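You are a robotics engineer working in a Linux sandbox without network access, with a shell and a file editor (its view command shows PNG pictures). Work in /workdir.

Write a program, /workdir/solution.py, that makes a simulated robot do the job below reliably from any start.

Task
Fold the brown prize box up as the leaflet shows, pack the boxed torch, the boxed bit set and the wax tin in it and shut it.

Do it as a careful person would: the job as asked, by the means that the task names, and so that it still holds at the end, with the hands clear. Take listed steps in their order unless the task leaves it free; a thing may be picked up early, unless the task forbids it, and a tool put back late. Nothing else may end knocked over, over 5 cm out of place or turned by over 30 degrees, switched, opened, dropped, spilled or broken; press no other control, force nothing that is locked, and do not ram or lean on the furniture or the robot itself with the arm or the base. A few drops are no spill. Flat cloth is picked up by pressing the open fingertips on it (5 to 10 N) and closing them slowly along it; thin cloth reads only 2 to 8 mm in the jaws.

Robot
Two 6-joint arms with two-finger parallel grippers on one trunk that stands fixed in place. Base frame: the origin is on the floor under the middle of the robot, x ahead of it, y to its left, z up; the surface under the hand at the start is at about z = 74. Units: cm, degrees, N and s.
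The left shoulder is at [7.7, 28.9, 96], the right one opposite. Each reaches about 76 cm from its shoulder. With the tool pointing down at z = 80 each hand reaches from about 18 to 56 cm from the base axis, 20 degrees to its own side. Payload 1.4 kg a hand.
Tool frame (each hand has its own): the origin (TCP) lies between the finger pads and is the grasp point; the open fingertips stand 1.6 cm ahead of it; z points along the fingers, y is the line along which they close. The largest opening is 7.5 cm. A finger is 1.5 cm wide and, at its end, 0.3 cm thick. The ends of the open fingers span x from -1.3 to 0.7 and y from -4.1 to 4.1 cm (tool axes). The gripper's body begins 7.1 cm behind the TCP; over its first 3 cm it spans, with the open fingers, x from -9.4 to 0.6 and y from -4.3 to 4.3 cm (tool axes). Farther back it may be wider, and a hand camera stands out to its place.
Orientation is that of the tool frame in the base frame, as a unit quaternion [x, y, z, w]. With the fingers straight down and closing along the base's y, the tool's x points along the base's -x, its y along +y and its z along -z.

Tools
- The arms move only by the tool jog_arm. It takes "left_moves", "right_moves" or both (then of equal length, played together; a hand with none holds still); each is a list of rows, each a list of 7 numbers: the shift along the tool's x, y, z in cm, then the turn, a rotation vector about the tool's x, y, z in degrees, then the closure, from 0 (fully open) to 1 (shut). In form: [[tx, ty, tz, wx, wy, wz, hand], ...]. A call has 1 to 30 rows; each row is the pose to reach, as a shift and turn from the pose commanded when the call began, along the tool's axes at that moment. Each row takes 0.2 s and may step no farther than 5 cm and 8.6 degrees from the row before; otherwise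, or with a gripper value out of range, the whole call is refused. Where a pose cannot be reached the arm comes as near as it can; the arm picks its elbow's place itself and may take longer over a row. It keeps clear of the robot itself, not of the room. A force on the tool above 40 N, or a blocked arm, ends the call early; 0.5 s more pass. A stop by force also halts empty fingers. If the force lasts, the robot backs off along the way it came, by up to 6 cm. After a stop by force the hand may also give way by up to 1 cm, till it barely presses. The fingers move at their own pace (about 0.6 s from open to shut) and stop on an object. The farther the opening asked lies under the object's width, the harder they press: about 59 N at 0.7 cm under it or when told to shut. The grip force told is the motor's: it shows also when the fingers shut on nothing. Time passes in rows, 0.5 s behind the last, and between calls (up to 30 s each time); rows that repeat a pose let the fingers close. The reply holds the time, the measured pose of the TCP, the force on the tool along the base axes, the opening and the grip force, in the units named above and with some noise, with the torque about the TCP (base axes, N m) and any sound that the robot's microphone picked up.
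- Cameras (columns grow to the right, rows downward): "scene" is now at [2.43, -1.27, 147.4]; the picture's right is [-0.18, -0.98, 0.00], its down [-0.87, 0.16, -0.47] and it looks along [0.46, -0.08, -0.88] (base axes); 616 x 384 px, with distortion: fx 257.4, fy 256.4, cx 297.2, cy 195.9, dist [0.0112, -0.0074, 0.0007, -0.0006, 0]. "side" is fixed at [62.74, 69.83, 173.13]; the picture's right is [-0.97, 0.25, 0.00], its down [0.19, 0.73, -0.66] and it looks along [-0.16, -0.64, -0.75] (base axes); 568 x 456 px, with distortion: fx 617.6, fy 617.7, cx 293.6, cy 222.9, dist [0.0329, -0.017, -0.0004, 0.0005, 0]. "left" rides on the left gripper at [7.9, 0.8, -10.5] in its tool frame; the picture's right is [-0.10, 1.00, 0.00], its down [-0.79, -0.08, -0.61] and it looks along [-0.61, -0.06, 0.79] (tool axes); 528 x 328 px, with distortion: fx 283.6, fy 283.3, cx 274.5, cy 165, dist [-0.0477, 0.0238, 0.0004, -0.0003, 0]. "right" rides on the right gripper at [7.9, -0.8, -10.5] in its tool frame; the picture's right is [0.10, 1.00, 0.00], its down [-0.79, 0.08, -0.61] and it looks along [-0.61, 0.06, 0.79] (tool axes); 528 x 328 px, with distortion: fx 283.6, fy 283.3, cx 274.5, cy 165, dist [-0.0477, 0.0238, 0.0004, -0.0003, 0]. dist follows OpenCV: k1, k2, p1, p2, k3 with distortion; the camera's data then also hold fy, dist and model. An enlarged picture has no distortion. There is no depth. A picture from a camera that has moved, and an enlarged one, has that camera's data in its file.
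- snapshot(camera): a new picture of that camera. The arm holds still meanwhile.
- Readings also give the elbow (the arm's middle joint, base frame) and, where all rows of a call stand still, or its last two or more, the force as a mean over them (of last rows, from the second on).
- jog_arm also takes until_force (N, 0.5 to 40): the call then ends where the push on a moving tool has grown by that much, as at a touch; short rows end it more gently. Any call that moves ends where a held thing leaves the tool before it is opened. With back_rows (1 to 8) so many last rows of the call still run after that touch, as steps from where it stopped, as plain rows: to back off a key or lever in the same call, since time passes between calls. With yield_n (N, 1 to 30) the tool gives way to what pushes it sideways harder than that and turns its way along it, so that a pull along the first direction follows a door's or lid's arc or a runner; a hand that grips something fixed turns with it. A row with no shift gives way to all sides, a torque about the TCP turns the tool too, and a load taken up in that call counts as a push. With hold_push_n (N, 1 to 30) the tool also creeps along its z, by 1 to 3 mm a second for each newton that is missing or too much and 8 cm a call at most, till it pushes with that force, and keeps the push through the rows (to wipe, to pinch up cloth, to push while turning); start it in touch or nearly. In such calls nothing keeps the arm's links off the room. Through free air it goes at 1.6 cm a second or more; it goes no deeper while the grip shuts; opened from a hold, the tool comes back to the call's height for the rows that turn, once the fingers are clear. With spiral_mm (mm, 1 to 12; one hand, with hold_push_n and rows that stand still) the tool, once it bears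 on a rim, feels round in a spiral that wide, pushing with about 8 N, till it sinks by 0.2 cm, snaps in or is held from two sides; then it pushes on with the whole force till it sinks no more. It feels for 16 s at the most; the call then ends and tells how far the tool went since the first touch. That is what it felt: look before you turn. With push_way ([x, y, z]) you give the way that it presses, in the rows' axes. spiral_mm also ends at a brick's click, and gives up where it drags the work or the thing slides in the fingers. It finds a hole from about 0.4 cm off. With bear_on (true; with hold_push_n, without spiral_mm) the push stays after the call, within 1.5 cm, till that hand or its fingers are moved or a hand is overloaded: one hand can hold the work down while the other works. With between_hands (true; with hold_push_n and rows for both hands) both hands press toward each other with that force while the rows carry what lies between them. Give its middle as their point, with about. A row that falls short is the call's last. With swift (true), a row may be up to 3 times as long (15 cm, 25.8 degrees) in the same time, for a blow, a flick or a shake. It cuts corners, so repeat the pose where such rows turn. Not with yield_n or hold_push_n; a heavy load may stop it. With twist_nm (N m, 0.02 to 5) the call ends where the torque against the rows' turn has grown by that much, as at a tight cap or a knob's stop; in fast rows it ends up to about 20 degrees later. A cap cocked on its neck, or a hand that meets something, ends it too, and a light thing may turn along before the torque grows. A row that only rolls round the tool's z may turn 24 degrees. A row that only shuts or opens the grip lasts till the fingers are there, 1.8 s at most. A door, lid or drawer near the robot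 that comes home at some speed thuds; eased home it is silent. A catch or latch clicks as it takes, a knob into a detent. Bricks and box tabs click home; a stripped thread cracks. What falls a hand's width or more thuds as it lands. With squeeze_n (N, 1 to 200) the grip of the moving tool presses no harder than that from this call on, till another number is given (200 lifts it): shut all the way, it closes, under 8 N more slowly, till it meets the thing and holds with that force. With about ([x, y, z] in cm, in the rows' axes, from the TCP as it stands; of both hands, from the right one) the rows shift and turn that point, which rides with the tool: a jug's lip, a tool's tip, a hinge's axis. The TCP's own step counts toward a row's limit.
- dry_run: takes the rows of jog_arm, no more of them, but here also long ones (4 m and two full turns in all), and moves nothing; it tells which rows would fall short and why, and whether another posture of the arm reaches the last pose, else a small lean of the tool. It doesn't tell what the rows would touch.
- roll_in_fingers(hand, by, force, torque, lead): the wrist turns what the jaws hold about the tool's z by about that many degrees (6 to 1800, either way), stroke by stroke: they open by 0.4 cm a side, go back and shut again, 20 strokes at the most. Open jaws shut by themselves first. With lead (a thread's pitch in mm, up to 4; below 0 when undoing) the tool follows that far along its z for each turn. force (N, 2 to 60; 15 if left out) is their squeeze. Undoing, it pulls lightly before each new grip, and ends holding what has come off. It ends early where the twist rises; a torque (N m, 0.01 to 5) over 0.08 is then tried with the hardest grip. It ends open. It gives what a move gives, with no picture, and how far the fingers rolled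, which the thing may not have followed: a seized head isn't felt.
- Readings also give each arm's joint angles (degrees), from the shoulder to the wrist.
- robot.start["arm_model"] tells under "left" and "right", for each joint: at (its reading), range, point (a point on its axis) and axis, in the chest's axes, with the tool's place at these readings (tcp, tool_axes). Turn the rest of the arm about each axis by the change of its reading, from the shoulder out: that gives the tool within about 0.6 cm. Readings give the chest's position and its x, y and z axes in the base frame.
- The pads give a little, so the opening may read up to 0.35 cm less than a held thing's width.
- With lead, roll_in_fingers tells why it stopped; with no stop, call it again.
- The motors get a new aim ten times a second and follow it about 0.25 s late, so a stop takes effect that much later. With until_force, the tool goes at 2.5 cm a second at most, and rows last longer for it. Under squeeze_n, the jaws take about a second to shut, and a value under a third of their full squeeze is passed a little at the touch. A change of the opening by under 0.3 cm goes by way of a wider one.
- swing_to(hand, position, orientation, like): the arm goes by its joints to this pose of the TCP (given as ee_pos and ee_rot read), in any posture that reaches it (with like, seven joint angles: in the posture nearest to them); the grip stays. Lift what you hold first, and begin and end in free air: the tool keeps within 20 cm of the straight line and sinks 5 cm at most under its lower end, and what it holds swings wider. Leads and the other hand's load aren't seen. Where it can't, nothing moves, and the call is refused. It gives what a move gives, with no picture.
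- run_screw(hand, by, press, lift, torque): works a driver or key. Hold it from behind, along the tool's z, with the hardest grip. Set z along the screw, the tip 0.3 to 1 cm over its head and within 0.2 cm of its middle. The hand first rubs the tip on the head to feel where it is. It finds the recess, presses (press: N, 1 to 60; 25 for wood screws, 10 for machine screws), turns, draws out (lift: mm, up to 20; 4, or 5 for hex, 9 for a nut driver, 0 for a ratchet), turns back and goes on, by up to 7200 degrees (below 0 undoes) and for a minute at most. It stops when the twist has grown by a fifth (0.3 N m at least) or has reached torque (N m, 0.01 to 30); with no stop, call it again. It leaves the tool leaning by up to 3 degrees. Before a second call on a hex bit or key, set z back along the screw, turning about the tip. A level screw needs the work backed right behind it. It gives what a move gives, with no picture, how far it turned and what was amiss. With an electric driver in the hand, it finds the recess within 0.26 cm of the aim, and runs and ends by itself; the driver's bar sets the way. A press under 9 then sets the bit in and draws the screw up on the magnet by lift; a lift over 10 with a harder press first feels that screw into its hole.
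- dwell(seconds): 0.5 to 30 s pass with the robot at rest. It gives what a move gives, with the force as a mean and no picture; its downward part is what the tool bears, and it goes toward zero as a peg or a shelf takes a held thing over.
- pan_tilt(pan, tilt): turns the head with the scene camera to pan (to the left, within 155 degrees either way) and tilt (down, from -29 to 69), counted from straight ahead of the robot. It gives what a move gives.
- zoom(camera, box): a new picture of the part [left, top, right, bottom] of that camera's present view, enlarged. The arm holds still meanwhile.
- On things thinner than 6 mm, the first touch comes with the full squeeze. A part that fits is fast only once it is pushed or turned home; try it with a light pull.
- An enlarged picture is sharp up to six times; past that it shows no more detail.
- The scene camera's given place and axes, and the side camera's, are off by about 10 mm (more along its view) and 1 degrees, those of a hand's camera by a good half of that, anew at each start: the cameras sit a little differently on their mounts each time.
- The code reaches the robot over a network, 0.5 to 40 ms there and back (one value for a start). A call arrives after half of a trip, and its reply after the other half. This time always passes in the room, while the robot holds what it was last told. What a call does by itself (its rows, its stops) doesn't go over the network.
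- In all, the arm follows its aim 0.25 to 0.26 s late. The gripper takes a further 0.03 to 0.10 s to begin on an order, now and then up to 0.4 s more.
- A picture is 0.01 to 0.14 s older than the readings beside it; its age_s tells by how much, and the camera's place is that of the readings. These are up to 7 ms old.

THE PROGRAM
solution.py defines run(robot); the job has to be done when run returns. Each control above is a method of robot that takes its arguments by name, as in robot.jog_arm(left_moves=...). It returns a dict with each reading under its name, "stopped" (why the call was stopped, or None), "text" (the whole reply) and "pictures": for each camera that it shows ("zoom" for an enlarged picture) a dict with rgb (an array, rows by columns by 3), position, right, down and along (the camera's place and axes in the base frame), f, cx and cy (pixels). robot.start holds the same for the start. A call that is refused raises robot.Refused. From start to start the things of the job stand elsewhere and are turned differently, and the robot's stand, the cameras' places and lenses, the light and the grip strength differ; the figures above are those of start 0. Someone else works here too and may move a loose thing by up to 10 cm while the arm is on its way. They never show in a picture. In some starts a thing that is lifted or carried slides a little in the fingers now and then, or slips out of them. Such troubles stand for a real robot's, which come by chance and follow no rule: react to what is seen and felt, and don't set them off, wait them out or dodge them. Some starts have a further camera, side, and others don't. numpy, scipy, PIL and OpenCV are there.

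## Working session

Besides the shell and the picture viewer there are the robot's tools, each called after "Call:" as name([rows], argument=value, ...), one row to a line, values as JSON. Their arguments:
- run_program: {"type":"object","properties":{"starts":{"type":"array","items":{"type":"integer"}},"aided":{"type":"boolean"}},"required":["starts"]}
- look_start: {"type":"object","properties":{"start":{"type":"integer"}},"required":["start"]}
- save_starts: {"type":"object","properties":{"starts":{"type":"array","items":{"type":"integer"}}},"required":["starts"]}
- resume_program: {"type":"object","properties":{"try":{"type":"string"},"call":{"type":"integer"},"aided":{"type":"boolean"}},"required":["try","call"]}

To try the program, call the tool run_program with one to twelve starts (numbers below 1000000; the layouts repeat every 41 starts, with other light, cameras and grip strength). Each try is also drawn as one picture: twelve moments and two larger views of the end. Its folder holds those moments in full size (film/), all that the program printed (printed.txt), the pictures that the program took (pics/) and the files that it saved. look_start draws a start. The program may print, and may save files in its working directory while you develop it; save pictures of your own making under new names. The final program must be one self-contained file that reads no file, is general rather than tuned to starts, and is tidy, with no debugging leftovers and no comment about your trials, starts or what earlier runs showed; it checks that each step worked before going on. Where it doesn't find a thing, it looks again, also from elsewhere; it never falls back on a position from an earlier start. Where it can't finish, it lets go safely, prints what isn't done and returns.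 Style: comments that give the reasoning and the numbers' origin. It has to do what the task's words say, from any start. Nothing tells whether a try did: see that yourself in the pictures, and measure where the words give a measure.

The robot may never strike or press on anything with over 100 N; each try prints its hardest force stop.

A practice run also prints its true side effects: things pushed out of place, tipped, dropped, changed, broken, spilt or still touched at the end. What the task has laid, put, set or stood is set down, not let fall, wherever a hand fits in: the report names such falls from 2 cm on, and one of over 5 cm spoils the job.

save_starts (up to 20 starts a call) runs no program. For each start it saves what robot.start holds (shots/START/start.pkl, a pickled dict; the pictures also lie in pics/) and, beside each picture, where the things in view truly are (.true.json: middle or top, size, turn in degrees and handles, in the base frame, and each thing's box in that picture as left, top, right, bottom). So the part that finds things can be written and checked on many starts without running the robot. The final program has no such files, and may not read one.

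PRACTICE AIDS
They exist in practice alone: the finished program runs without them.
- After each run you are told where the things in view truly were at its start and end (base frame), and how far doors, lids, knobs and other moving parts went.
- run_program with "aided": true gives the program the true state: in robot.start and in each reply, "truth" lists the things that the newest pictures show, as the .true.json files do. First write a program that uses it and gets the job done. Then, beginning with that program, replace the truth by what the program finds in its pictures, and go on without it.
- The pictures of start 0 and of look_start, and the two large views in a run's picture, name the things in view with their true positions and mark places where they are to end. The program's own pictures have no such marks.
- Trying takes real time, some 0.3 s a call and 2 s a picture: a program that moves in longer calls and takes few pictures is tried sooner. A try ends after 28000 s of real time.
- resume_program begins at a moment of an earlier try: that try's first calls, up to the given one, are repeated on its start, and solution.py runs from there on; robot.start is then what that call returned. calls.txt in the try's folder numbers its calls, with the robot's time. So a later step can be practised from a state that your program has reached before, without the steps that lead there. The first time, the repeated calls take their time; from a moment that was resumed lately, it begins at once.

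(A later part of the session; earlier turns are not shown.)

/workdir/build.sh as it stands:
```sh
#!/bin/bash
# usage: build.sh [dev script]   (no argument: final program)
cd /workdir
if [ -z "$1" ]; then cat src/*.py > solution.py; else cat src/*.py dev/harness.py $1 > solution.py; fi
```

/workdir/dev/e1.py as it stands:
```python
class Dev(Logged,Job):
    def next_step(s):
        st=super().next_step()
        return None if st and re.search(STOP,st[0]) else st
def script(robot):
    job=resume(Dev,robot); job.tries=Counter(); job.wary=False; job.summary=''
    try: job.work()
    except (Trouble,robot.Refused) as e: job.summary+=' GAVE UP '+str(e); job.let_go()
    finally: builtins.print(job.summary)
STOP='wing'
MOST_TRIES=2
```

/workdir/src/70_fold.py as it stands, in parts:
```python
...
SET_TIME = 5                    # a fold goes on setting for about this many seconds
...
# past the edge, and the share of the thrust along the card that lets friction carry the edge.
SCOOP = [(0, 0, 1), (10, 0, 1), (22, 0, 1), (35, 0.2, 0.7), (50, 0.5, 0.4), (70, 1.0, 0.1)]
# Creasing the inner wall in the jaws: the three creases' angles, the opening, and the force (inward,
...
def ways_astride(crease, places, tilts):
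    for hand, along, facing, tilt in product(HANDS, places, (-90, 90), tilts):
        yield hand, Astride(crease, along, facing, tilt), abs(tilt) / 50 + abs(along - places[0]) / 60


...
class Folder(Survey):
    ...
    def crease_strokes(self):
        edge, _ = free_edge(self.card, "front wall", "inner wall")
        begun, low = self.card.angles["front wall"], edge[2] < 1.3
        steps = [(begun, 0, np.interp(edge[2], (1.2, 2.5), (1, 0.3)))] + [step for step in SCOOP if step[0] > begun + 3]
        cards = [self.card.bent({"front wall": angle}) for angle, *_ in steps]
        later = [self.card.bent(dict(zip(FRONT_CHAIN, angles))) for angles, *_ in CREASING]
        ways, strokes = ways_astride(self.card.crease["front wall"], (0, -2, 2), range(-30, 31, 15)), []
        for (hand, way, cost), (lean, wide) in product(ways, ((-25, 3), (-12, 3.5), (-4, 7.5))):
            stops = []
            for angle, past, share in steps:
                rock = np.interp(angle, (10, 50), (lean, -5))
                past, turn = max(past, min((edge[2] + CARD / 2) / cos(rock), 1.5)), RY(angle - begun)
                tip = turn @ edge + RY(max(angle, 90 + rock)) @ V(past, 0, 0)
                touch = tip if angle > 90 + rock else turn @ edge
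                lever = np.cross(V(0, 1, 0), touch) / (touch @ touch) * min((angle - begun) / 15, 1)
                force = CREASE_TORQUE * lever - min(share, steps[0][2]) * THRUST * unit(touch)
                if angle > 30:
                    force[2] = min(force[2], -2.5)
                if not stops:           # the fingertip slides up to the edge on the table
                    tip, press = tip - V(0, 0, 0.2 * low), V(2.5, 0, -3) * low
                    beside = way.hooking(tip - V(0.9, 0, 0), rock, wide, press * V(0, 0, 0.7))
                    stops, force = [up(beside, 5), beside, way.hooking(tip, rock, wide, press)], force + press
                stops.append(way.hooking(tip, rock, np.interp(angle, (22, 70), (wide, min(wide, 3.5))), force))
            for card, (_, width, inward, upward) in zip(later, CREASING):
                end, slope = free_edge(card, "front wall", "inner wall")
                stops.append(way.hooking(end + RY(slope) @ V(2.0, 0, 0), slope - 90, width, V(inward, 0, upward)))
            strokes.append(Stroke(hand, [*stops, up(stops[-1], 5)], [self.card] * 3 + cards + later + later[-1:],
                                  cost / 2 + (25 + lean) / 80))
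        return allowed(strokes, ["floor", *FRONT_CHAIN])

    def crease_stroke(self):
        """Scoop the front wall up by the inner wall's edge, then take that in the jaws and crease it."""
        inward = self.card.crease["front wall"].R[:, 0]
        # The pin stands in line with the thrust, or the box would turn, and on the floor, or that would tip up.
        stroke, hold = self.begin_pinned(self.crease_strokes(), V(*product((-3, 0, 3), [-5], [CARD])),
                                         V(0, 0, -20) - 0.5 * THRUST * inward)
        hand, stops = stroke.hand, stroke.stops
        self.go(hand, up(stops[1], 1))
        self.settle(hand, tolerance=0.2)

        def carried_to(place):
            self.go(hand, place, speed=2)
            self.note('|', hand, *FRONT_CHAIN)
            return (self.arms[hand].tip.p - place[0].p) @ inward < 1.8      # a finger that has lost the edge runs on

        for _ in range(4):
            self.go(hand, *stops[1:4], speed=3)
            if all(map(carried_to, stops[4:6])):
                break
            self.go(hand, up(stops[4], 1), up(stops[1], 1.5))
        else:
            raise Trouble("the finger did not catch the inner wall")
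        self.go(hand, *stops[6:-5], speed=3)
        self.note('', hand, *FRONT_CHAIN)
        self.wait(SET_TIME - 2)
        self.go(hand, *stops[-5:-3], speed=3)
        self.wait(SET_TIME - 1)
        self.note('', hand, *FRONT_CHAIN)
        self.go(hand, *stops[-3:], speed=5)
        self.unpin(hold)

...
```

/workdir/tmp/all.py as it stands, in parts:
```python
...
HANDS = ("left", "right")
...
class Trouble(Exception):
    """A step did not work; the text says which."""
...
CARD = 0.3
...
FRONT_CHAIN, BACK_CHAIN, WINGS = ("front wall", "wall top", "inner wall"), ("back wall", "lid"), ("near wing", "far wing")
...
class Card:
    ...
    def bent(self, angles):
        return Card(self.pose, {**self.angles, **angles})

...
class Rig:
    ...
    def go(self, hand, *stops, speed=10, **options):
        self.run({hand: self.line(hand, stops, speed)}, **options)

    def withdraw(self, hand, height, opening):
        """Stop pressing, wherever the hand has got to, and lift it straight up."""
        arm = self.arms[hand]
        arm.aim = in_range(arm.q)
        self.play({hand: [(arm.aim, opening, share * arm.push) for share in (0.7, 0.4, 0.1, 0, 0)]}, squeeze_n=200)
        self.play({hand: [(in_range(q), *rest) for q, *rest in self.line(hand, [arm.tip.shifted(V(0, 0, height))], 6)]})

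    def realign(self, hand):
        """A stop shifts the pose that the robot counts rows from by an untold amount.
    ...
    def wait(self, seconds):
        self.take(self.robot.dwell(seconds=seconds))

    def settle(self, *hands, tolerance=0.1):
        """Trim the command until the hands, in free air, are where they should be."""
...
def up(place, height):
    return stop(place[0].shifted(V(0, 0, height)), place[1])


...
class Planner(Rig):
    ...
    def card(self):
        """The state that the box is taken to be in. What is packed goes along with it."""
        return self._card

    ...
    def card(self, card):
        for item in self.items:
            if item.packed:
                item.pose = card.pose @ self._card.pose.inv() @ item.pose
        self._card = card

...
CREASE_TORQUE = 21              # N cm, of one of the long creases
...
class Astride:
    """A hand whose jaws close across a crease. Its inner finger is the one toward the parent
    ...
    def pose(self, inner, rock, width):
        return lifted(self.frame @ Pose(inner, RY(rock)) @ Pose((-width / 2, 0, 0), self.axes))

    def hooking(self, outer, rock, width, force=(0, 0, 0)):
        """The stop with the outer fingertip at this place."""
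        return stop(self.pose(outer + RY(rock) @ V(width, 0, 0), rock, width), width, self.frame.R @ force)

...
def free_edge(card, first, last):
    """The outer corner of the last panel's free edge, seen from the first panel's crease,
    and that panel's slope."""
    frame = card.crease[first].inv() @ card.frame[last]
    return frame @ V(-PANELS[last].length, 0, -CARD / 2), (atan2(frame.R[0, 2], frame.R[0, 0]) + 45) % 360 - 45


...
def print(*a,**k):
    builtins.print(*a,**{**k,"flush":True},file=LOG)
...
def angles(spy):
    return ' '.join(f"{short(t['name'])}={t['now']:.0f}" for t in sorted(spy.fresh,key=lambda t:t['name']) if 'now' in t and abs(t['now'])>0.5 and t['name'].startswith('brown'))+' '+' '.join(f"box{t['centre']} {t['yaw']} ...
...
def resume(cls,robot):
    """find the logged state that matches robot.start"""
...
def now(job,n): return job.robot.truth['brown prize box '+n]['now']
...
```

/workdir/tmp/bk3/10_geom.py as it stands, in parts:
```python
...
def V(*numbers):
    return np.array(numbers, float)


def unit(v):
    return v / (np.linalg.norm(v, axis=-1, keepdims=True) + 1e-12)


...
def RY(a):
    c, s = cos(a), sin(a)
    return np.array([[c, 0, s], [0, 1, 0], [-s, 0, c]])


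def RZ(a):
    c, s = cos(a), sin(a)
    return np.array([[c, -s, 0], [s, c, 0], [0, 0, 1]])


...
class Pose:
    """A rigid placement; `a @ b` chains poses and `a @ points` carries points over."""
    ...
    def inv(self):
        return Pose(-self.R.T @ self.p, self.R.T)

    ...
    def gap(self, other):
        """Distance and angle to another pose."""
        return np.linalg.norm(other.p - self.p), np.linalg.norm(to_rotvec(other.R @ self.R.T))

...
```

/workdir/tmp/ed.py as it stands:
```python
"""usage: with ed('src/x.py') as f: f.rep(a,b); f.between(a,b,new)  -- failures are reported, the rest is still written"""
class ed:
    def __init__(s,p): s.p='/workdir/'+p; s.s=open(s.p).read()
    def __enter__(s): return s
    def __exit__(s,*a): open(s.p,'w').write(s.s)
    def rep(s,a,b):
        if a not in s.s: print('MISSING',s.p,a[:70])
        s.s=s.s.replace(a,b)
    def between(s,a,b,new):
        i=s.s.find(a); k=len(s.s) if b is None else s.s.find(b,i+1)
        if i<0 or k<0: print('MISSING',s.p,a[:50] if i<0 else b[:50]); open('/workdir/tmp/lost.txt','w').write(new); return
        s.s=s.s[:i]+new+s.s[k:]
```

```bash
cd /workdir && cat src/10_geom.py src/65_survey.py && cat > dev/e2.py <<'EOF'
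class Dev(Logged,Job): pass
def script(robot):
    job=resume(Dev,robot); hand='left'; arm=job.arms[hand]; card=job.card
    edge,_=free_edge(card,"front wall","inner wall")
    facing=min((-90,90),key=lambda f:Astride(card.crease["front wall"],0,f,0).pose((0,0,0),0,0).gap(arm.target)[1])
    def rel(way,wide):
        c=card.bent({n:now(job,n) for n in FRONT_CHAIN}); f=c.frame['inner wall']
        t=max((arm.tip@V(0,s*arm.opening/2,0) for s in(-1,1)),key=lambda p:(card.pose.inv()@p)[1])
        l=f.inv()@t; return '%.0f(%.2f,%.2f)'%(c.angles['front wall'],l[0]+3.76,l[2]+0.15)
    for wide,rock,tilt,yaw,thrust,press in VARS:
        way=Astride(card.crease["front wall"],0,facing,tilt)
        def at(a,dx,F,dz=0):
            tip=RY(a)@edge+V(dx-(0.25 if wide==0 else 0),0,dz)
            s=way.hooking(tip,rock,wide,F); c=way.frame@tip
            return (Pose(c+RZ(yaw)@(s[0].p-c),RZ(yaw)@s[0].R),*s[1:])
        def force(a):
            t=RY(a)@edge
            return CREASE_TORQUE*np.cross(V(0,1,0),t)/(t@t)*min(a/15,1)-thrust*unit(t)
        try:
            b=at(0,-0.9,V(0,0,-2),-0.2)
            job.go(hand,up(b,3.5)); job.realign(hand); job.go(hand,up(b,1)); job.settle(hand,tolerance=0.2)
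            job.go(hand,b,at(0,0,V(2.5,0,-press),-0.2),at(0,0,V(thrust,0,-press),-0.2),speed=3)
            o=[rel(way,wide)]
            job.go(hand,at(0,0,force(0)),at(7,0,force(7)),at(13,0,force(13)),speed=2); o.append(rel(way,wide))
            if now(job,'front wall')>3:
                job.wait(3); o.append(rel(way,wide))
            if now(job,'front wall')>3: job.go(hand,at(3,0,force(3)),at(3,-1,V(0,0,0)))
            else: job.go(hand,at(20,-1,V(0,0,0)))
        except Trouble as e: o=[str(e)]; job.withdraw(hand,3,wide)
        builtins.print((wide,rock,tilt,yaw,thrust,press),*o)
VARS=[(0,-11,0,0,9,3),(0,-4,0,0,9,3),(0,-25,0,0,9,3),(0,-11,0,0,14,5),(0,-11,12,15,9,3),(0,-11,12,-15,9,3),(3.5,-12,0,0,9,3),(3,-25,0,0,9,3),(7.5,-4,0,0,9,3),(7.5,-4,0,0,14,5),(5,-7,0,0,9,5),(5,-7,12,15,9,3),(5,-7,12,-15,9,3)]
EOF
./build.sh dev/e2.py
```

```text
import re
from collections import Counter
from contextlib import suppress
from itertools import product

import cv2
import numpy as np
from scipy.optimize import least_squares
from scipy.spatial.distance import cdist
from scipy.spatial.transform import Rotation

TABLE = 74.0                    # height of the table top, from the robot's description
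HANDS = ("left", "right")


def other(hand):
    return HANDS[hand == "left"]


class Trouble(Exception):
    """A step did not work; the text says which."""


# ------------------------------------------------------------------ geometry

def V(*numbers):
    return np.array(numbers, float)


def unit(v):
    return v / (np.linalg.norm(v, axis=-1, keepdims=True) + 1e-12)


def sin(degrees):
    return np.sin(np.radians(degrees))


def cos(degrees):
    return np.cos(np.radians(degrees))


def atan2(y, x):
    return np.degrees(np.arctan2(y, x))


def wrap(degrees, period=360):
    return (degrees + period / 2) % period - period / 2


def RX(a):
    c, s = cos(a), sin(a)
    return np.array([[1, 0, 0], [0, c, -s], [0, s, c]])


def RY(a):
    c, s = cos(a), sin(a)
    return np.array([[c, 0, s], [0, 1, 0], [-s, 0, c]])


def RZ(a):
    c, s = cos(a), sin(a)
    return np.array([[c, -s, 0], [s, c, 0], [0, 0, 1]])


def to_rotvec(R):
    return np.degrees(Rotation.from_matrix(R).as_rotvec())


def from_rotvec(w):
    return cv2.Rodrigues(np.radians(w))[0]


class Pose:
    """A rigid placement; `a @ b` chains poses and `a @ points` carries points over."""

    def __init__(self, p=(0, 0, 0), R=np.eye(3)):
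        self.p, self.R = np.array(p, float), R

    def __matmul__(self, other):
        if isinstance(other, Pose):
            return Pose(self.p + self.R @ other.p, self.R @ other.R)
        return self.p + np.asarray(other, float) @ self.R.T

    def inv(self):
        return Pose(-self.R.T @ self.p, self.R.T)

    def shifted(self, by):
        return Pose(self.p + by, self.R)

    def nudged(self, x):
        """Shifted by x[:3] and turned about its own origin by the rotation vector x[3:]."""
        return Pose(self.p + x[:3], from_rotvec(x[3:6]) @ self.R)

    def toward(self, other, share):
        return self.nudged(share * np.r_[other.p - self.p, to_rotvec(other.R @ self.R.T)])

    def gap(self, other):
        """Distance and angle to another pose."""
        return np.linalg.norm(other.p - self.p), np.linalg.norm(to_rotvec(other.R @ self.R.T))

    @property
    def yaw(self):
        return atan2(self.R[1, 0], self.R[0, 0])


def on_table(x, y, yaw):
    return Pose((x, y, TABLE), RZ(yaw))


def tool(facing, lean=0, toward=0):
    """Axes of a hand that points down, with its camera side facing the bearing `facing`
    and its body leant over by `lean` toward the bearing `toward`."""
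    return RZ(toward) @ RY(lean) @ RZ(facing - toward) @ np.diag([1.0, -1, -1])


def jacobian(function, x, step=1e-3):
    value = function(x)
    return value, np.array([(function(x + step * e) - value) / step for e in np.eye(len(x))]).T


def robust_fit(residuals, x, rounds=2):
    """Minimise Cauchy-weighted residuals plus |x|^2. Both are counted in standard
    deviations, so x = 0 is the prior guess. Returns x and its covariance."""
    for _ in range(rounds):
        r, J = jacobian(residuals, x)
        step = np.zeros(len(x))
        for _ in range(6):
            weighted = J.T / (1 + (r + J @ step) ** 2)
            information = weighted @ J + np.eye(len(x))
            step = -np.linalg.solve(information, weighted @ r + x)
        x = x + step
    return x, np.linalg.inv(information)



# ------------------------------------------------------------------ looking

LOOK_MARGIN = 4


class Moved(Trouble):
    """Something no longer lies where it was seen."""


class Ready(Exception):
    """Ends the rehearsal of a step: a way to do it has been found."""


class Survey(Planner):
    """Finds the things, calibrates the head camera and both arms on the flat blank, and keeps watch."""

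    def __init__(self, robot):
        super().__init__(robot)
        self.pan = robot.start["head pan, tilt"][0]
        self.last_look, self.wary, self.rehearsing = None, True, False

    def face(self, pan):
        self.robot.pan_tilt(pan=float(pan), tilt=58)
        return self.head_view()

    def seek(self, what, search, *views):
        """Try `search` on these pictures, then with the head turned aside, then on the hands' pictures."""
        def pictures():
            yield from views
            yield from [self.face(self.pan + turn) for turn in (50, 25, -25, -50, 0)][::-1]
            yield from map(self.hand_view, HANDS)

        for view in pictures():
            if pose := search(view):
                return pose
        raise Trouble("the %s was not found" % what)

    def find_box(self, cards, turns):
        def search(view):
            score, pose = max((search_box(view, card, turns) for card in cards), key=lambda pair: pair[0])
            return pose if score > 0.5 else None
        return self.seek("box", search, self.face(self.pan))

    def find_items(self, *views):
        for item in self.items:
            near = (item.pose or self.card.pose).p
            item.pose = self.seek(item.name, lambda view: search_item(view, item, self.card, near), *views)
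            rim = item.pose @ item.rim
            item.packed = zone_gap(self.card.pose.inv() @ rim).min() > -0.8
            self.clutter = max(self.clutter, rim[:, 1].max() + 3.5)

    def survey(self):
        self.run({hand: self.through(hand, [arm.parked], FULL_OPENING) for hand, arm in self.arms.items()})
        blank = self.find_box([Card(on_table(40, 0, 0))], range(-180, 180, 4))
        self.pan = atan2(*blank.p[1::-1]) / 2
        self.face(self.pan)
        view = self.head_view(Card(blank).corners, 6)
        fix = view.locate(blank, (2, 2), (24, 12, 6, 3, 3))[0] @ view.pose.inv()
        # All is measured against the blank from here on. The search gave its turn only roughly.
        untwist = Pose(blank.p, RZ(-fix.yaw)) @ Pose(-blank.p)
        self.card, self.head_fix = Card(untwist @ blank), untwist @ fix
        wide = self.head_view()
        self.leaflet = search_leaflet(wide, self.card.pose)
        self.table_edge = search_table_edge(wide, self.card.pose, self.leaflet)
        # Toward the right, only the room round the parked arm and the blank is known to be free.
        self.wall, self.clutter = min(-47, self.card.corners[:, 1].min() - 5), self.card.corners[:, 1].max()
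        self.items = [item.at(None) for item in ITEMS]
        self.find_items(wide)
        for arm in self.arms.values():
            self.calibrate(arm)

    def calibration_tour(self, arm, count):
        """Postures over the blank that show it well and differ as much as possible."""
        lens, blank, options = self.lenses[arm.name], self.card.pose, []
        for a in self.chance.uniform(-1, 1, (4000, 6)):
            place = blank @ (V(0, -3, 13) + a[:3] * V(12, 20, 5))
            bearing = atan2(*(arm.foot - place)[1::-1])
            q = arm.joints_for(Pose(place, RZ(bearing) @ RX(40 * a[3]) @ tool(110 * a[4], 20 + 35 * a[5])))
            if joint_margin(q) < 8:
                continue
            uv = lens.project(blank @ BLANK_POINTS, arm.true_camera(q, arm.errors))
            seen = lens.holds(uv, 25) & (uv[:, 1] < 0.62 * lens.rgb.shape[0])        # the fingers fill the rest
            if min((abs(BLANK_NORMALS[seen, :2]) > 0.7).sum(0)) < 30:
                continue
            balls = arm_balls(arm, q, FULL_OPENING)
            if min(self.room_gap(balls), cart_gap(arm, q, FULL_OPENING) + 4, (balls[:, 2] - balls[:, 3]).min() - TABLE) > 5.5:
                options.append(q)
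        if len(options) < count:
            raise Trouble("the blank is out of the %s hand's reach" % arm.name)
        options = np.array(options)
        scaled = options / options.std(0)
        chosen = [np.linalg.norm(scaled - scaled.mean(0), axis=1).argmin()]
        while len(chosen) < count:
            chosen.append(cdist(scaled, scaled[chosen]).min(1).argmax())
        tour = [chosen.pop(0)]
        while chosen:
            tour.append(min(chosen, key=lambda k: abs(options[k] - options[tour[-1]]).max()))
            chosen.remove(tour[-1])
        return options[tour]

    def calibrate(self, arm):
        """Find the errors in the arm's readings from its camera's pictures of the blank."""
        def misfits(errors, shots):
            return [view.misfit(edges, arm.true_camera(q, errors)) for view, q, edges in shots]

        def fit(shots):
            arm.errors = ARM_SPREAD * robust_fit(lambda x: np.concatenate(misfits(x * ARM_SPREAD, shots)) / 6,
                                                 arm.errors / ARM_SPREAD, 3)[0]

        for _ in range(3):
            arm.errors, before, shots = 0 * ARM_SPREAD, self.card, []
            for q in self.calibration_tour(arm, 12):
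                path = self.route(arm.name, stop(arm.tip_at(q), FULL_OPENING), self.arms[other(arm.name)].q)
                self.play({arm.name: path + path[-1:] * 5})         # pictures lag the readings, so the arm must be at rest
                view = self.hand_view(arm.name)
                _, edges = view.locate(before.pose, (1.5, 4), (40, 30, 20, 12, 6, 3, 3))
                if len(edges[0]) > 50:
                    shots.append((view, arm.link_angles, edges))
                    fit(shots)
            self.note_cal(arm, shots, misfits(arm.errors, shots))
            shots = [shot for shot, off in zip(shots, misfits(arm.errors, shots)) if np.sqrt(np.mean(off ** 2)) < 3]
            self.observe(before)
            if len(shots) >= 8 and (before.pose.gap(self.card.pose) < V(0.4, 1.2)).all():
                return fit(shots)
        raise Trouble("the %s arm could not be calibrated" % arm.name)

    def match_box(self, guesses):
        """Fit the box to an enlarged picture and tell whether it fits well."""
        points = np.vstack([guess.corners for guess in guesses])
        match = BoxMatch(self.head_view(points, LOOK_MARGIN), guesses[0].pose.p, self.table_edge)
        self.card, self.last_look = match.best(guesses), (points, match)
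        self.note_fit(match.misfit(self.card))
        return match.misfit(self.card) < 12 and match.view.holds(match.view.project(self.card.corners)).all()

    def observe(self, *guesses):
        """Take the hands away and see how the box is folded and where everything lies."""
        self.rest(*HANDS)
        if not self.match_box(guesses):
            pose = self.find_box(guesses, range(-60, 61, 4))
            self.match_box([Card(pose, guess.angles) for guess in guesses])
        if self.card.angles["front wall"] > 78:         # it stands upright only when rolled, which hides the rest
            self.card = self.card.bent(ROLLED)
        if self.card.lid_turn < 80:
            self.find_items(self.last_look[1].view, self.head_view())

    def approach(self, places):
        """Bring hands to the start of a stroke, and make sure that nobody has moved the box meanwhile."""
        if self.rehearsing:
            raise Ready
        self.travel(places)
        if self.wary:
            points, before = self.last_look
            view = self.head_view(points, LOOK_MARGIN)
            # Card on what was bare table tells. The hands' shadows are brownish too, but much fainter.
            card = (view.card_evidence() > 0.7) & (view.brown > 0.38 * before.view.smooth[..., 0])
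            gained = broad_area(card & (before.brown < -0.7), 0.4, view.scale(self.card.pose.p))
            self.note_gain(gained)
            if gained > 2:
                raise Moved("the box has been moved")
```

Call:
resume_program(try="072_start2", call=241, aided=true)

```text
start 2: the program ran to its end; ended at 609 s after 94 calls; force stops 0; side effects: prize is still touched; picture: runs/073_start2/film.png
truly, at the start (base frame, cm): brown prize box middle [36.6, -7.3, 74.1], turned -177.0 degrees; boxed torch middle [52.9, 19.3, 75.3], turned 51.0 degrees; brown prize box inside top [36.6, -7.4, 74.3], turned -177.0 degrees; boxed bit set middle [33.6, 14.9, 75.0], turned 17.0 degrees; wax tin middle [23.4, 13.2, 75.0], turned -109.0 degrees; brown prize box right side middle [25.9, -7.8, 74.1], turned to 0.0 degrees (shut 90.0, open 0.0); brown prize box right front ear middle [25.4, 2.0, 74.1], turned to -0.0 degrees (shut 90.0, open 0.0); brown prize box front wall middle [36.1, 2.5, 74.1], turned to -0.0 degrees (shut 90.0, open 0.0); brown prize box wall top middle [36.0, 4.8, 74.1], turned to 0.0 degrees (shut 90.0, open 0.0); brown prize box right back ear middle [26.5, -17.5, 74.1], turned to 0.0 degrees (shut 90.0, open 0.0); steel ball middle [32.3, 32.0, 75.9], turned -90.0 degrees; brown prize box inner wall middle [35.9, 7.2, 74.1], turned to 0.0 degrees (shut 90.0, open 0.0); teal cell middle [36.5, 33.8, 75.7], turned -90.0 degrees; brown prize box back wall middle [37.2, -17.0, 74.1], turned to -0.0 degrees (shut 90.0, open 0.0); steel ball middle [32.3, 36.0, 75.9], turned -90.0 degrees; steel ball middle [32.3, 40.0, 75.9], turned -90.0 degrees
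truly, at the end (base frame, cm): brown prize box middle [36.2, -10.1, 74.1], turned -179.0 degrees; boxed torch middle [52.9, 19.3, 75.3], turned 51.0 degrees; brown prize box inside top [36.2, -10.2, 74.3], turned -179.0 degrees; boxed bit set middle [33.6, 14.9, 75.0], turned 17.0 degrees; wax tin middle [23.4, 13.2, 75.0], turned -109.0 degrees; brown prize box inner wall middle [35.9, 4.4, 74.4], turned to 1.3 degrees (shut 90.0, open 0.0); brown prize box wall top middle [35.9, 2.0, 74.2], turned to 1.2 degrees (shut 90.0, open 0.0); brown prize box front wall middle [36.0, -0.3, 74.2], turned to 1.0 degrees (shut 90.0, open 0.0); brown prize box back wall middle [36.3, -19.8, 74.2], turned to 0.4 degrees (shut 90.0, open 0.0); brown prize box right back ear middle [27.2, -19.9, 76.1], turned to -0.8 degrees (shut 90.0, open 0.0); brown prize box right side middle [27.1, -10.2, 76.2], turned to 77.7 degrees (shut 90.0, open 0.0); brown prize box right front ear middle [29.3, -2.2, 76.7], turned to 75.0 degrees (shut 90.0, open 0.0); brown prize box left front ear middle [42.6, -2.1, 76.6], turned to 77.2 degrees (shut 90.0, open 0.0); brown prize box left back ear middle [45.4, -19.6, 76.1], turned to -0.9 degrees (shut 90.0, open 0.0); brown prize box lid middle [36.5, -29.0, 74.2], turned to -0.4 degrees (shut 90.0, open 0.0); brown prize box left side middle [45.2, -9.9, 76.2], turned to 79.4 degrees (shut 90.0, open 0.0)
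truly, parts that move: brown prize box right side turns from 90 (shut) to 0 (open) degrees: 0 at the start, 0 to 83.1 on the way, 77.7 at the end; brown prize box right front ear turns from 90 (shut) to 0 (open) degrees: -0 at the start, -1 to 131.1 on the way, 75 at the end; brown prize box front wall turns from 90 (shut) to 0 (open) degrees: -0 at the start, -0.1 to 8.2 on the way, 1 at the end; brown prize box wall top turns from 90 (shut) to 0 (open) degrees: 0 at the start, -0.3 to 9.9 on the way, 1.2 at the end; brown prize box right back ear turns from 90 (shut) to 0 (open) degrees: 0 at the start, -1 to 0 on the way, -0.8 at the end; brown prize box inner wall turns from 90 (shut) to 0 (open) degrees: 0 at the start, 0 to 9.2 on the way, 1.3 at the end; brown prize box back wall turns from 90 (shut) to 0 (open) degrees: -0 at the start, -0.2 to 0.4 on the way, 0.4 at the end; brown prize box right lid wing turns from 90 (shut) to 0 (open) degrees: 0.2 at the start, 0.2 to 0.4 on the way, 0.4 at the end
(0, -11, 0, 0, 9, 3) 0(-0.23,0.14) -0(4.12,3.11)
(0, -4, 0, 0, 9, 3) -0(-0.27,-0.01) 6(-0.22,-0.03) 6(-0.21,-0.04)
(0, -25, 0, 0, 9, 3) 0(-0.28,-0.07) 8(-0.25,-0.06) 8(-0.25,-0.07)
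(0, -11, 0, 0, 14, 5) 0(-0.15,-0.00) 5(-0.10,0.04) 5(-0.09,0.04)
(0, -11, 12, 15, 9, 3) 0(-0.36,0.17) 0(4.46,3.77)
(0, -11, 12, -15, 9, 3) 0(-0.43,-0.07) 8(-0.32,-0.11) 8(-0.29,-0.14)
(3.5, -12, 0, 0, 9, 3) 0(-0.09,-0.04) 7(-0.06,-0.05) 7(-0.05,-0.04)
(3, -25, 0, 0, 9, 3) 0(-0.14,0.03) 7(-0.15,0.07) 7(-0.14,0.06)
(7.5, -4, 0, 0, 9, 3) 1(-0.08,-0.25) 8(0.02,-0.21) 8(0.02,-0.20)
(7.5, -4, 0, 0, 14, 5) 0(0.08,-0.16) 6(0.13,-0.08) 6(0.15,-0.09)
(5, -7, 0, 0, 9, 5) 1(-0.11,-0.20) 8(-0.06,-0.15) 8(-0.05,-0.16)
(5, -7, 12, 15, 9, 3) 1(-0.23,-0.03) 7(-0.17,-0.03) 7(-0.17,-0.03)
(5, -7, 12, -15, 9, 3) 1(-0.21,-0.17) 8(-0.17,-0.15) 8(-0.15,-0.16)
end call 335 t 609.2 cpu 1
```

```bash
cd /workdir && cat dev/feas3.py dev/off.py && PYTHONPATH=tmp python - <<'EOF'
from ed import ed
with ed('src/70_fold.py') as f:
    f.rep("SCOOP = [(0, 0, 1), (10, 0, 1), (22, 0, 1), (35, 0.2, 0.7), (50, 0.5, 0.4), (70, 1.0, 0.1)]",
          "SCOOP = [(0, 0, 1), (14, 0, 1), (24, 0, 0.75), (35, 0.2, 0.55), (50, 0.5, 0.4), (70, 1.0, 0.1)]")
    f.between("        ways, strokes = ways_astride(self.card.crease[\"front wall\"], (0, -2, 2), range(-30, 31, 15)), []", "                past, turn = max(past",
'''        crease, strokes = self.card.crease["front wall"], []
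        # Only an upright finger reaches right down the 3 mm edge of a flat card.
        seats = product(((-4, 7.5), (-7, 5)), (0, -10, 10)) if low else product([(-25, 3)], (0, -15, 15))
        for hand, along, facing, ((lean, wide), first), last in product(HANDS, (0, -2, 2), (-90, 90), seats, range(-30, 31, 15)):
            stops = []
            for angle, past, share in steps:
                way = Astride(crease, along, facing, np.interp(angle, (35, 70), (first, last)))
                rock = np.interp(angle, (10, 50), (lean, -5))
''')
    f.rep("V(2.5, 0, -3) * low","V(3.5, 0, -4.5) * low")
    f.rep("cost / 2 + (25 + lean) / 80))","abs(first) / 40 + abs(last) / 100 + abs(along) / 120 + abs(lean + 4) / 100 * low))")
    f.rep("V(*product((-3, 0, 3), [-5], [CARD]))","V(*product((-4.5, -2, 0, 2, 4.5), [-6.2], [CARD]))")
    f.between("        for _ in range(4):\n            self.go(hand, *stops[1:4], speed=3)","        else:\n            raise Trouble(\"the finger did not catch",
'''        # The fingertip holds on the cut edge only for a small lift. That leaves the edge
        # a little off the table, so that it comes to lie on the finger's pad the next time.
        on_pad = self.card.angles["front wall"] > 8
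        for _ in range(6):
            self.go(hand, *stops[1:4], speed=3)
            if carried_to(stops[4]):
                self.wait(SET_TIME / 2)
                if not on_pad:
                    on_pad = True
                    self.go(hand, stops[3], stops[2], speed=3)
                    continue
                if carried_to(stops[5]):
                    break
            self.go(hand, up(stops[4], 1), up(stops[1], 1.5))
''')
EOF
sed -n 228,300p src/70_fold.py; OMP_NUM_THREADS=1 python dev/feas3.py 16 crease "range(32,45,2)" "product([-10],(-8,0,8))"
```

```text
"""score map of a step over box poses: feas3.py START STEP"""
import sys;sys.path.insert(0,'/workdir/dev')
from mock1 import *
j=M(R(sys.argv[1])); j.log=''; j.survey(); j.items=[]; j.wary=False
U={n:78 for n in ('near side','far side','near front ear','far front ear')}; RB={**U,**ROLLED,'near back ear':78,'far back ear':78}; W={**RB,'near wing':70,'far wing':70,'lid flap':77}
ST=dict(roll=({**U,'front wall':46,'wall top':4,'inner wall':46},j.front_stroke),crease=(U,j.crease_stroke),ns=({'near side':19},lambda:j.clamp_stroke('near side',142)),fs=({'near side':77,'far side':19},lambda:j.clamp_stroke('far side',142)),
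  shut=({**W,'back wall':48,'lid':7},j.shut_stroke),back=({**W,'back wall':18,'lid':4},j.back_stroke),nw=({**RB,'near wing':18},lambda:j.clamp_stroke('near wing',135)))
ang,do=ST[sys.argv[2]]; print(j.leaflet.p)
for y,yaw in eval(sys.argv[4]):
    out=[]
    for x in eval(sys.argv[3]):
        for a in j.arms.values(): a.aim=a.q=a.parked.copy(); a.push=np.zeros(6)
        j.card=Card(on_table(x,y,yaw),ang); j.log=''
        try: do()
        except Trouble as e: j.log+='!'+str(e).split()[-3 if 'free' in str(e) else 3]
        out.append('%-12s'%j.log)
    print('%4d%4d'%(y,yaw),*out,flush=True)
import sys,runpy,pickle,glob,json
src=''.join(open(f).read() for f in sorted(glob.glob('/workdir/src/*.py')))+open('/workdir/dev/harness.py').read()
exec(compile(src,'/workdir/tmp/all.py','exec')); open('/workdir/tmp/all.py','w').write(src)
class Dummy:
    def __init__(s): s._r=s; s.truth={}
def load(path,n=None,cls=None): return load_state(cls or Folder,Dummy(),'/workdir/runs/'+path if n is None else state_of(path,n))
def trace(run,calls,hand):
    S=pickle.load(open(glob.glob(f'/workdir/runs/{run:03d}_*/states.pkl')[0],'rb'))
    for n in calls:
        if n not in S: continue
        j=load_state(Folder,Dummy(),S[n]); a=j.arms[hand]; B=j.card.pose.inv(); t=B@a.tip; g=B@a.target
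        c=true_card(S[n]['truth'].values()); d=B@j.fix@c.pose
        print(n,'f-',t@V(0,-a.opening/2,0),'f+',t@V(0,a.opening/2,0),'err',t.p-g.p,to_rotvec(t.R@g.R.T).round(1),'o %.2f/%.2f'%(a.opening,a.asked_opening),'F',(B.R@a.felt).round(0),'box',d.p[:2])
from PIL import Image
def pic(f):
    d=json.load(open(f[:-4]+'.json')); d['rgb']=np.array(Image.open(f).convert('RGB')); return d
def save(ims,cols=2,scale=1,out='/workdir/tmp/m.png'):
    ims=[cv2.resize(i,None,fx=scale,fy=scale,interpolation=cv2.INTER_AREA) for i in ims]; h=max(i.shape[0] for i in ims); w=max(i.shape[1] for i in ims)
    M=np.zeros((h*((len(ims)-1)//cols+1),w*cols,3),np.uint8)
    for k,i in enumerate(ims): M[k//cols*h:k//cols*h+i.shape[0],k%cols*w:k%cols*w+i.shape[1]]=i if i.ndim==3 else i[...,None]
    cv2.imwrite(out,M[...,::-1])
def dots(im,uv,c):
    for u in uv:
        if abs(u).max()<3000: cv2.circle(im,(int(u[0]*8),int(u[1]*8)),8,c,-1,cv2.LINE_AA,3)

    def crease_strokes(self):
        edge, _ = free_edge(self.card, "front wall", "inner wall")
        begun, low = self.card.angles["front wall"], edge[2] < 1.3
        steps = [(begun, 0, np.interp(edge[2], (1.2, 2.5), (1, 0.3)))] + [step for step in SCOOP if step[0] > begun + 3]
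        cards = [self.card.bent({"front wall": angle}) for angle, *_ in steps]
        later = [self.card.bent(dict(zip(FRONT_CHAIN, angles))) for angles, *_ in CREASING]
        crease, strokes = self.card.crease["front wall"], []
        # Only an upright finger reaches right down the 3 mm edge of a flat card.
        seats = product(((-4, 7.5), (-7, 5)), (0, -10, 10)) if low else product([(-25, 3)], (0, -15, 15))
        for hand, along, facing, ((lean, wide), first), last in product(HANDS, (0, -2, 2), (-90, 90), seats, range(-30, 31, 15)):
            stops = []
            for angle, past, share in steps:
                way = Astride(crease, along, facing, np.interp(angle, (35, 70), (first, last)))
                rock = np.interp(angle, (10, 50), (lean, -5))
                past, turn = max(past, min((edge[2] + CARD / 2) / cos(rock), 1.5)), RY(angle - begun)
                tip = turn @ edge + RY(max(angle, 90 + rock)) @ V(past, 0, 0)
                touch = tip if angle > 90 + rock else turn @ edge
                lever = np.cross(V(0, 1, 0), touch) / (touch @ touch) * min((angle - begun) / 15, 1)
                force = CREASE_TORQUE * lever - min(share, steps[0][2]) * THRUST * unit(touch)
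                if angle > 30:
                    force[2] = min(force[2], -2.5)
                if not stops:           # the fingertip slides up to the edge on the table
                    tip, press = tip - V(0, 0, 0.2 * low), V(3.5, 0, -4.5) * low
                    beside = way.hooking(tip - V(0.9, 0, 0), rock, wide, press * V(0, 0, 0.7))
                    stops, force = [up(beside, 5), beside, way.hooking(tip, rock, wide, press)], force + press
                stops.append(way.hooking(tip, rock, np.interp(angle, (22, 70), (wide, min(wide, 3.5))), force))
            for card, (_, width, inward, upward) in zip(later, CREASING):
                end, slope = free_edge(card, "front wall", "inner wall")
                stops.append(way.hooking(end + RY(slope) @ V(2.0, 0, 0), slope - 90, width, V(inward, 0, upward)))
            strokes.append(Stroke(hand, [*stops, up(stops[-1], 5)], [self.card] * 3 + cards + later + later[-1:],
                                  abs(first) / 40 + abs(last) / 100 + abs(along) / 120 + abs(lean + 4) / 100 * low))
        return allowed(strokes, ["floor", *FRONT_CHAIN])

    def crease_stroke(self):
        """Scoop the front wall up by the inner wall's edge, then take that in the jaws and crease it."""
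        inward = self.card.crease["front wall"].R[:, 0]
        # The pin stands in line with the thrust, or the box would turn, and on the floor, or that would tip up.
        stroke, hold = self.begin_pinned(self.crease_strokes(), V(*product((-4.5, -2, 0, 2, 4.5), [-6.2], [CARD])),
                                         V(0, 0, -20) - 0.5 * THRUST * inward)
        hand, stops = stroke.hand, stroke.stops
        self.go(hand, up(stops[1], 1))
        self.settle(hand, tolerance=0.2)

        def carried_to(place):
            self.go(hand, place, speed=2)
            self.note('|', hand, *FRONT_CHAIN)
            return (self.arms[hand].tip.p - place[0].p) @ inward < 1.8      # a finger that has lost the edge runs on

        # The fingertip holds on the cut edge only for a small lift. That leaves the edge
        # a little off the table, so that it comes to lie on the finger's pad the next time.
        on_pad = self.card.angles["front wall"] > 8
        for _ in range(6):
            self.go(hand, *stops[1:4], speed=3)
            if carried_to(stops[4]):
                self.wait(SET_TIME / 2)
                if not on_pad:
                    on_pad = True
                    self.go(hand, stops[3], stops[2], speed=3)
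                    continue
                if carried_to(stops[5]):
                    break
            self.go(hand, up(stops[4], 1), up(stops[1], 1.5))
        else:
            raise Trouble("the finger did not catch the inner wall")
        self.go(hand, *stops[6:-5], speed=3)
        self.note('', hand, *FRONT_CHAIN)
        self.wait(SET_TIME - 2)
        self.go(hand, *stops[-5:-3], speed=3)
        self.wait(SET_TIME - 1)
        self.note('', hand, *FRONT_CHAIN)
        self.go(hand, *stops[-3:], speed=5)
        self.unpin(hold)
[56.67  5.1  74.  ]
 -10  -8 !no          l2           l2           l4           l3           l2           l2          
 -10   0 !no          l2           l3           l3           l3           l1           l0          
 -10   8 l1           !no          l1           l3           l2           l2           !no         
```

```bash
cd /workdir && ./build.sh dev/e1.py
```

```text
(no output)
```

Call:
resume_program(try="072_start2", call=237, aided=true)

```text
start 2: the program ran to its end; ended at 869 s after 219 calls; force stops 0; side effects: none; picture: runs/074_start2/film.png
truly, at the start (base frame, cm): brown prize box middle [36.6, -7.3, 74.1], turned -177.0 degrees; boxed torch middle [52.9, 19.3, 75.3], turned 51.0 degrees; brown prize box inside top [36.6, -7.4, 74.3], turned -177.0 degrees; boxed bit set middle [33.6, 14.9, 75.0], turned 17.0 degrees; wax tin middle [23.4, 13.2, 75.0], turned -109.0 degrees; brown prize box right side middle [25.9, -7.8, 74.1], turned to 0.0 degrees (shut 90.0, open 0.0); brown prize box right front ear middle [25.4, 2.0, 74.1], turned to -0.0 degrees (shut 90.0, open 0.0); brown prize box front wall middle [36.1, 2.5, 74.1], turned to -0.0 degrees (shut 90.0,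 open 0.0); brown prize box wall top middle [36.0, 4.8, 74.1], turned to 0.0 degrees (shut 90.0, open 0.0); brown prize box right back ear middle [26.5, -17.5, 74.1], turned to 0.0 degrees (shut 90.0, open 0.0); steel ball middle [32.3, 32.0, 75.9], turned -90.0 degrees; brown prize box inner wall middle [35.9, 7.2, 74.1], turned to 0.0 degrees (shut 90.0, open 0.0); teal cell middle [36.5, 33.8, 75.7], turned -90.0 degrees; brown prize box back wall middle [37.2, -17.0, 74.1], turned to -0.0 degrees (shut 90.0, open 0.0); steel ball middle [32.3, 36.0, 75.9], turned -90.0 degrees; steel ball middle [32.3, 40.0, 75.9], turned -90.0 degrees
truly, at the end (base frame, cm): brown prize box middle [32.9, -7.6, 74.1], turned -173.0 degrees; boxed torch middle [52.9, 19.3, 75.3], turned 51.0 degrees; brown prize box inside top [32.9, -7.8, 74.3], turned -173.0 degrees; boxed bit set middle [33.6, 14.9, 75.0], turned 17.0 degrees; wax tin middle [23.4, 13.2, 75.0], turned -109.0 degrees; steel ball middle [32.3, 36.0, 75.9], turned -90.0 degrees; steel ball middle [32.3, 32.0, 75.9], turned -90.0 degrees; steel ball middle [32.3, 40.0, 75.9], turned -90.0 degrees; thumb nut middle [25.2, 39.5, 74.6], turned -90.0 degrees; steel ball middle [32.3, 44.0, 75.9], turned -90.0 degrees; teal cell middle [36.5, 33.8, 75.7], turned -90.0 degrees; thumb nut middle [25.2, 45.5, 74.6], turned -90.0 degrees; teal cell middle [36.5, 42.2, 75.7], turned -90.0 degrees; brown prize box right lid wing middle [25.7, -27.9, 74.2], turned to 0.3 degrees (shut 90.0, open 0.0); brown prize box lid flap middle [36.4, -35.1, 74.2], turned to 0.2 degrees (shut 90.0, open 0.0); control board middle [41.4, 38.0, 76.8], turned -90.0 degrees
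truly, parts that move: brown prize box right side turns from 90 (shut) to 0 (open) degrees: 0 at the start, 0 to 89 on the way, 89 at the end; brown prize box right front ear turns from 90 (shut) to 0 (open) degrees: -0 at the start, -1 to 131.1 on the way, 89.5 at the end; brown prize box front wall turns from 90 (shut) to 0 (open) degrees: -0 at the start, -0.1 to 91.4 on the way, 89.3 at the end; brown prize box wall top turns from 90 (shut) to 0 (open) degrees: 0 at the start, -0.3 to 89.2 on the way, 87.5 at the end; brown prize box right back ear turns from 90 (shut) to 0 (open) degrees: 0 at the start, -1 to 134.1 on the way, 77 at the end; brown prize box inner wall turns from 90 (shut) to 0 (open) degrees: 0 at the start, 0 to 124.2 on the way, 91.5 at the end; brown prize box back wall turns from 90 (shut) to 0 (open) degrees: -0 at the start, -0.3 to 0.7 on the way, 0 at the end; brown prize box right lid wing turns from 90 (shut) to 0 (open) degrees: 0.2 at the start, 0.2 to 0.4 on the way, 0.3 at the end
 crIW!T mo crIW roFW mo beNBE beFBE
end call 456 t 868.1 cpu 44
```

```bash
cd /workdir && cat runs/074_start2/log.txt | cut -c1-700
```

```text
resumed 072_start2 237
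#237 crease inner wall  <0.22 l[-2 13]z[0 1] r[ 4 -6]z[ 1 -6]> |:8,6,5e0.4,0.0 |:7,6,5e0.5,-0.1 |:-0,-0,0e4.3,1.2 |:8,6,5e0.5,0.0 |:0,-0,0e4.0,0.7 |:8,6,5e0.5,0.0 |:-0,-0,0e4.1,1.2 |:8,6,5e0.5,0.0 |:0,-0,-0e4.1,1.1 |:7,6,5e0.5,-0.1 |:-0,-0,0e4.3,1.2 TROUBLE Trouble the finger did not catch the inner wall
[272]  l[-2.1 13.2  1.4]e[-0.1 -0.2 -0.1]o7.5F[ 0  1 -1] (35.7,-10.7,3.4) nfe=75 fs=79
fit0 
   => [279 535s] (35.2,-10.0,3.6)  T (35.3,-10.0,3.6) nfe=75 fs=79 
<0.05 l[-2 13]z[0 1] r[ 2 -6]z[ 2 -6]> #280 move to (36.5,-10.0,-4.0)  <0.92 l[5 3]z[0 0] r[  0 -19]z[-1 -3]>  fit0 
   => [289 560s] (35.6,-10.0,0.9)  T (35.6,-10.0,1.0) nfe=75 fs=79 
#289 crease inner wall  <0.20 l[-2 13]z[0 1] r[ 4 -6]z[ 1 -6]>  |:8,6,5e0.4,0.1 |:8,6,5e0.4,-0.0 |:13,10,8e0.4,-0.3 :82,12,8e0.1,0.5 :17,15,85e0.3,-0.4 fit0 
   => [314 618s] (35.4,-10.0,2.0) fw=40 wt=6 iw=46 ns=76 fs=76 ffe=80 T (35.5,-10.0,1.7) fw=37 iw=48 ns=74 nfe=75 ffe=77 
#314 roll front wall  <0.23 l[0 7]z[-6  0] r[7 7]z[ 2 -5]> <0.94 l[ 0 13]z[0 6] r[-4 -4]z[-1 -3]>  :84,10,64,88e-0.2,-0.1 0:85,10,80,89,74e-0.4,-0.3 0:91,11,84,98,77/3.7 8:91,14,98,95,81/3.4   >>[334] stopped in row 1 (left hand): the held thing left the tool; the commanded pose is now the measured one
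  >>[335] stopped in row 3 (left hand): the held thing left the tool; the commanded pose is now the measured one
0:90,30,119,90,85/2.8 0:90,34,124,90,86e0.6,-2.3 0:90,36,124,90,86e0.8,-2.0   >>[340] stopped in row 5 (left hand): the held thing left the tool; the commanded pose is now the measured one
  >>[341] stopped in row 3 (left hand): the held thing left the tool; the commanded pose is now the measured one
  >>[343] stopped in row 1 (left hand): the held thing left the tool; the commanded pose is now the measured one
  >>[344] stopped in row 2 (left hand): the held thing left the tool; the commanded pose is now the measured one
0.8:91,58,121e-1.2,-1.8   >>[362] stopped in row 8 (left hand): the held thing left the tool; the commanded pose is now the measured one
  >>[364] stopped in row 1 (left hand): the held thing left the tool; the commanded pose is now the measured one
0.8:91,57,122e-0.8,-1.1   >>[375] stopped in row 4 (left hand): the held thing left the tool; the commanded pose is now the measured one
  >>[376] stopped in row 5 (left hand): the held thing left the tool; the commanded pose is now the measured one
  >>[377] stopped in row 7 (left hand): the held thing left the tool; the commanded pose is now the measured one
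  >>[378] stopped in row 5 (left hand): the held thing left the tool; the commanded pose is now the measured one
0.7:91,57,122e-0.8,-0.7   >>[391] stopped in row 1 (left hand): the held thing left the tool; the commanded pose is now the measured one
  >>[392] stopped in row 2 (left hand): the held thing left the tool; the commanded pose is now the measured one
  >>[393] stopped in row 18 (left hand): the held thing left the tool; the commanded pose is now the measured one
0.9:91,56,121e-0.4,-0.5   >>[404] stopped in row 8 (left hand): the held thing left the tool; the commanded pose is now the measured one
0.8:91,56,122e-0.4,-0.4   >>[414] stopped in row 5 (left hand): the held thing left the tool; the commanded pose is now the measured one
  >>[416] heard: click, click
0.7:91,86,94e-0.5,-0.4 fit0 
   => [426 786s] (35.4,-9.5,3.5) fw=90 wt=90 iw=90 ns=90 nfe=90 fs=90 ffe=90 T (35.4,-9.4,3.6) wt=88 iw=91 
<0.83 r[ -9 -10]z[0 0] l[5 7]z[0 8]> #427 move to (32.0,-7.0,8.0)  <1.00 l[-9  0]z[0 0]>  fit0 
   => [434 805s] (32.4,-7.0,7.5)  T (32.4,-6.9,7.4) wt=88 iw=91 
#434 bend near back ear  <0.83 r[ -9 -10]z[0 0] l[5 7]z[0 8]>  held:134,89e-0.0,-0.1 fit0 
   => [445 836s] (32.4,-6.8,7.7) nbe=75 T (32.4,-6.8,7.7) wt=88 iw=91 nbe=77 
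#445 bend far back ear  <0.70 r[  9 -10]z[ 0 -3] l[5 7]z[4 4]>  held:132,89e-0.2,0.2 fit0 
   => [456 868s] (32.3,-6.9,7.6) fbe=75 T (32.4,-6.9,7.6) wt=88 iw=92 nbe=77 
```

```bash
cd /workdir && sed -i "s/^STOP=.*/STOP='xxx'/; s/^MOST_TRIES=.*/MOST_TRIES=3/" dev/e1.py && ./build.sh dev/e1.py
```

```text
(no output)
```

Call:
resume_program(try="074_start2", call=456, aided=true)

```text
start 2: the program ran to its end; ended at 1151 s after 130 calls; force stops 0; side effects: none; picture: runs/075_start2/film.png
truly, at the start (base frame, cm): brown prize box middle [36.6, -7.3, 74.1], turned -177.0 degrees; boxed torch middle [52.9, 19.3, 75.3], turned 51.0 degrees; brown prize box inside top [36.6, -7.4, 74.3], turned -177.0 degrees; boxed bit set middle [33.6, 14.9, 75.0], turned 17.0 degrees; wax tin middle [23.4, 13.2, 75.0], turned -109.0 degrees; brown prize box right side middle [25.9, -7.8, 74.1], turned to 0.0 degrees (shut 90.0, open 0.0); brown prize box right front ear middle [25.4, 2.0, 74.1], turned to -0.0 degrees (shut 90.0, open 0.0); brown prize box front wall middle [36.1, 2.5, 74.1], turned to -0.0 degrees (shut 90.0, open 0.0); brown prize box wall top middle [36.0, 4.8, 74.1], turned to 0.0 degrees (shut 90.0, open 0.0); brown prize box right back ear middle [26.5, -17.5, 74.1], turned to 0.0 degrees (shut 90.0, open 0.0); steel ball middle [32.3, 32.0, 75.9], turned -90.0 degrees; brown prize box inner wall middle [35.9, 7.2, 74.1], turned to 0.0 degrees (shut 90.0, open 0.0); teal cell middle [36.5, 33.8, 75.7], turned -90.0 degrees; brown prize box back wall middle [37.2, -17.0, 74.1], turned to -0.0 degrees (shut 90.0, open 0.0); steel ball middle [32.3, 36.0, 75.9], turned -90.0 degrees; steel ball middle [32.3, 40.0, 75.9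], turned -90.0 degrees
truly, at the end (base frame, cm): brown prize box middle [33.1, -6.7, 74.1], turned -168.0 degrees; boxed torch middle [52.9, 19.3, 75.3], turned 51.0 degrees; brown prize box inside top [33.2, -6.8, 74.3], turned -168.0 degrees; boxed bit set middle [33.6, 14.9, 75.0], turned 17.0 degrees; wax tin middle [23.4, 13.2, 75.0], turned -109.0 degrees; brown prize box lid flap middle [38.6, -31.3, 80.1], turned to 81.9 degrees (shut 90.0, open 0.0); brown prize box right lid wing middle [28.8, -26.6, 78.1], turned to 76.4 degrees (shut 90.0, open 0.0); steel ball middle [32.3, 36.0, 75.9], turned -90.0 degrees; steel ball middle [32.3, 40.0, 75.9], turned -90.0 degrees; steel ball middle [32.3, 32.0, 75.9], turned -90.0 degrees; thumb nut middle [25.2, 39.5, 74.6], turned -90.0 degrees; steel ball middle [32.3, 44.0, 75.9], turned -90.0 degrees; teal cell middle [36.5, 33.8, 75.7], turned -90.0 degrees; thumb nut middle [25.2, 45.5, 74.6], turned -90.0 degrees; teal cell middle [36.5, 42.2, 75.7], turned -90.0 degrees; brown prize box lid middle [37.2, -24.9, 76.6], turned to 8.7 degrees (shut 90.0, open 0.0)
truly, parts that move: brown prize box right side turns from 90 (shut) to 0 (open) degrees: 0 at the start, 0 to 89 on the way, 88.5 at the end; brown prize box right front ear turns from 90 (shut) to 0 (open) degrees: -0 at the start, -0 to 97.9 on the way, 89.8 at the end; brown prize box front wall turns from 90 (shut) to 0 (open) degrees: -0 at the start, -0.1 to 91.4 on the way, 89.3 at the end; brown prize box wall top turns from 90 (shut) to 0 (open) degrees: 0 at the start, -0.3 to 89.2 on the way, 84.4 at the end; brown prize box right back ear turns from 90 (shut) to 0 (open) degrees: 0 at the start, -0.9 to 134.1 on the way, 77 at the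 end; brown prize box inner wall turns from 90 (shut) to 0 (open) degrees: 0 at the start, 0 to 124.2 on the way, 94.6 at the end; brown prize box back wall turns from 90 (shut) to 0 (open) degrees: -0 at the start, -0.3 to 6.9 on the way, 6.9 at the end; brown prize box right lid wing turns from 90 (shut) to 0 (open) degrees: 0.4 at the start, 0.3 to 133.6 on the way, 76.4 at the end
 liNW beNW liFW beFW liLF beLF liL liL liL GAVE UP could not lift the lid
end call 586 t 1150.2 cpu 25
```

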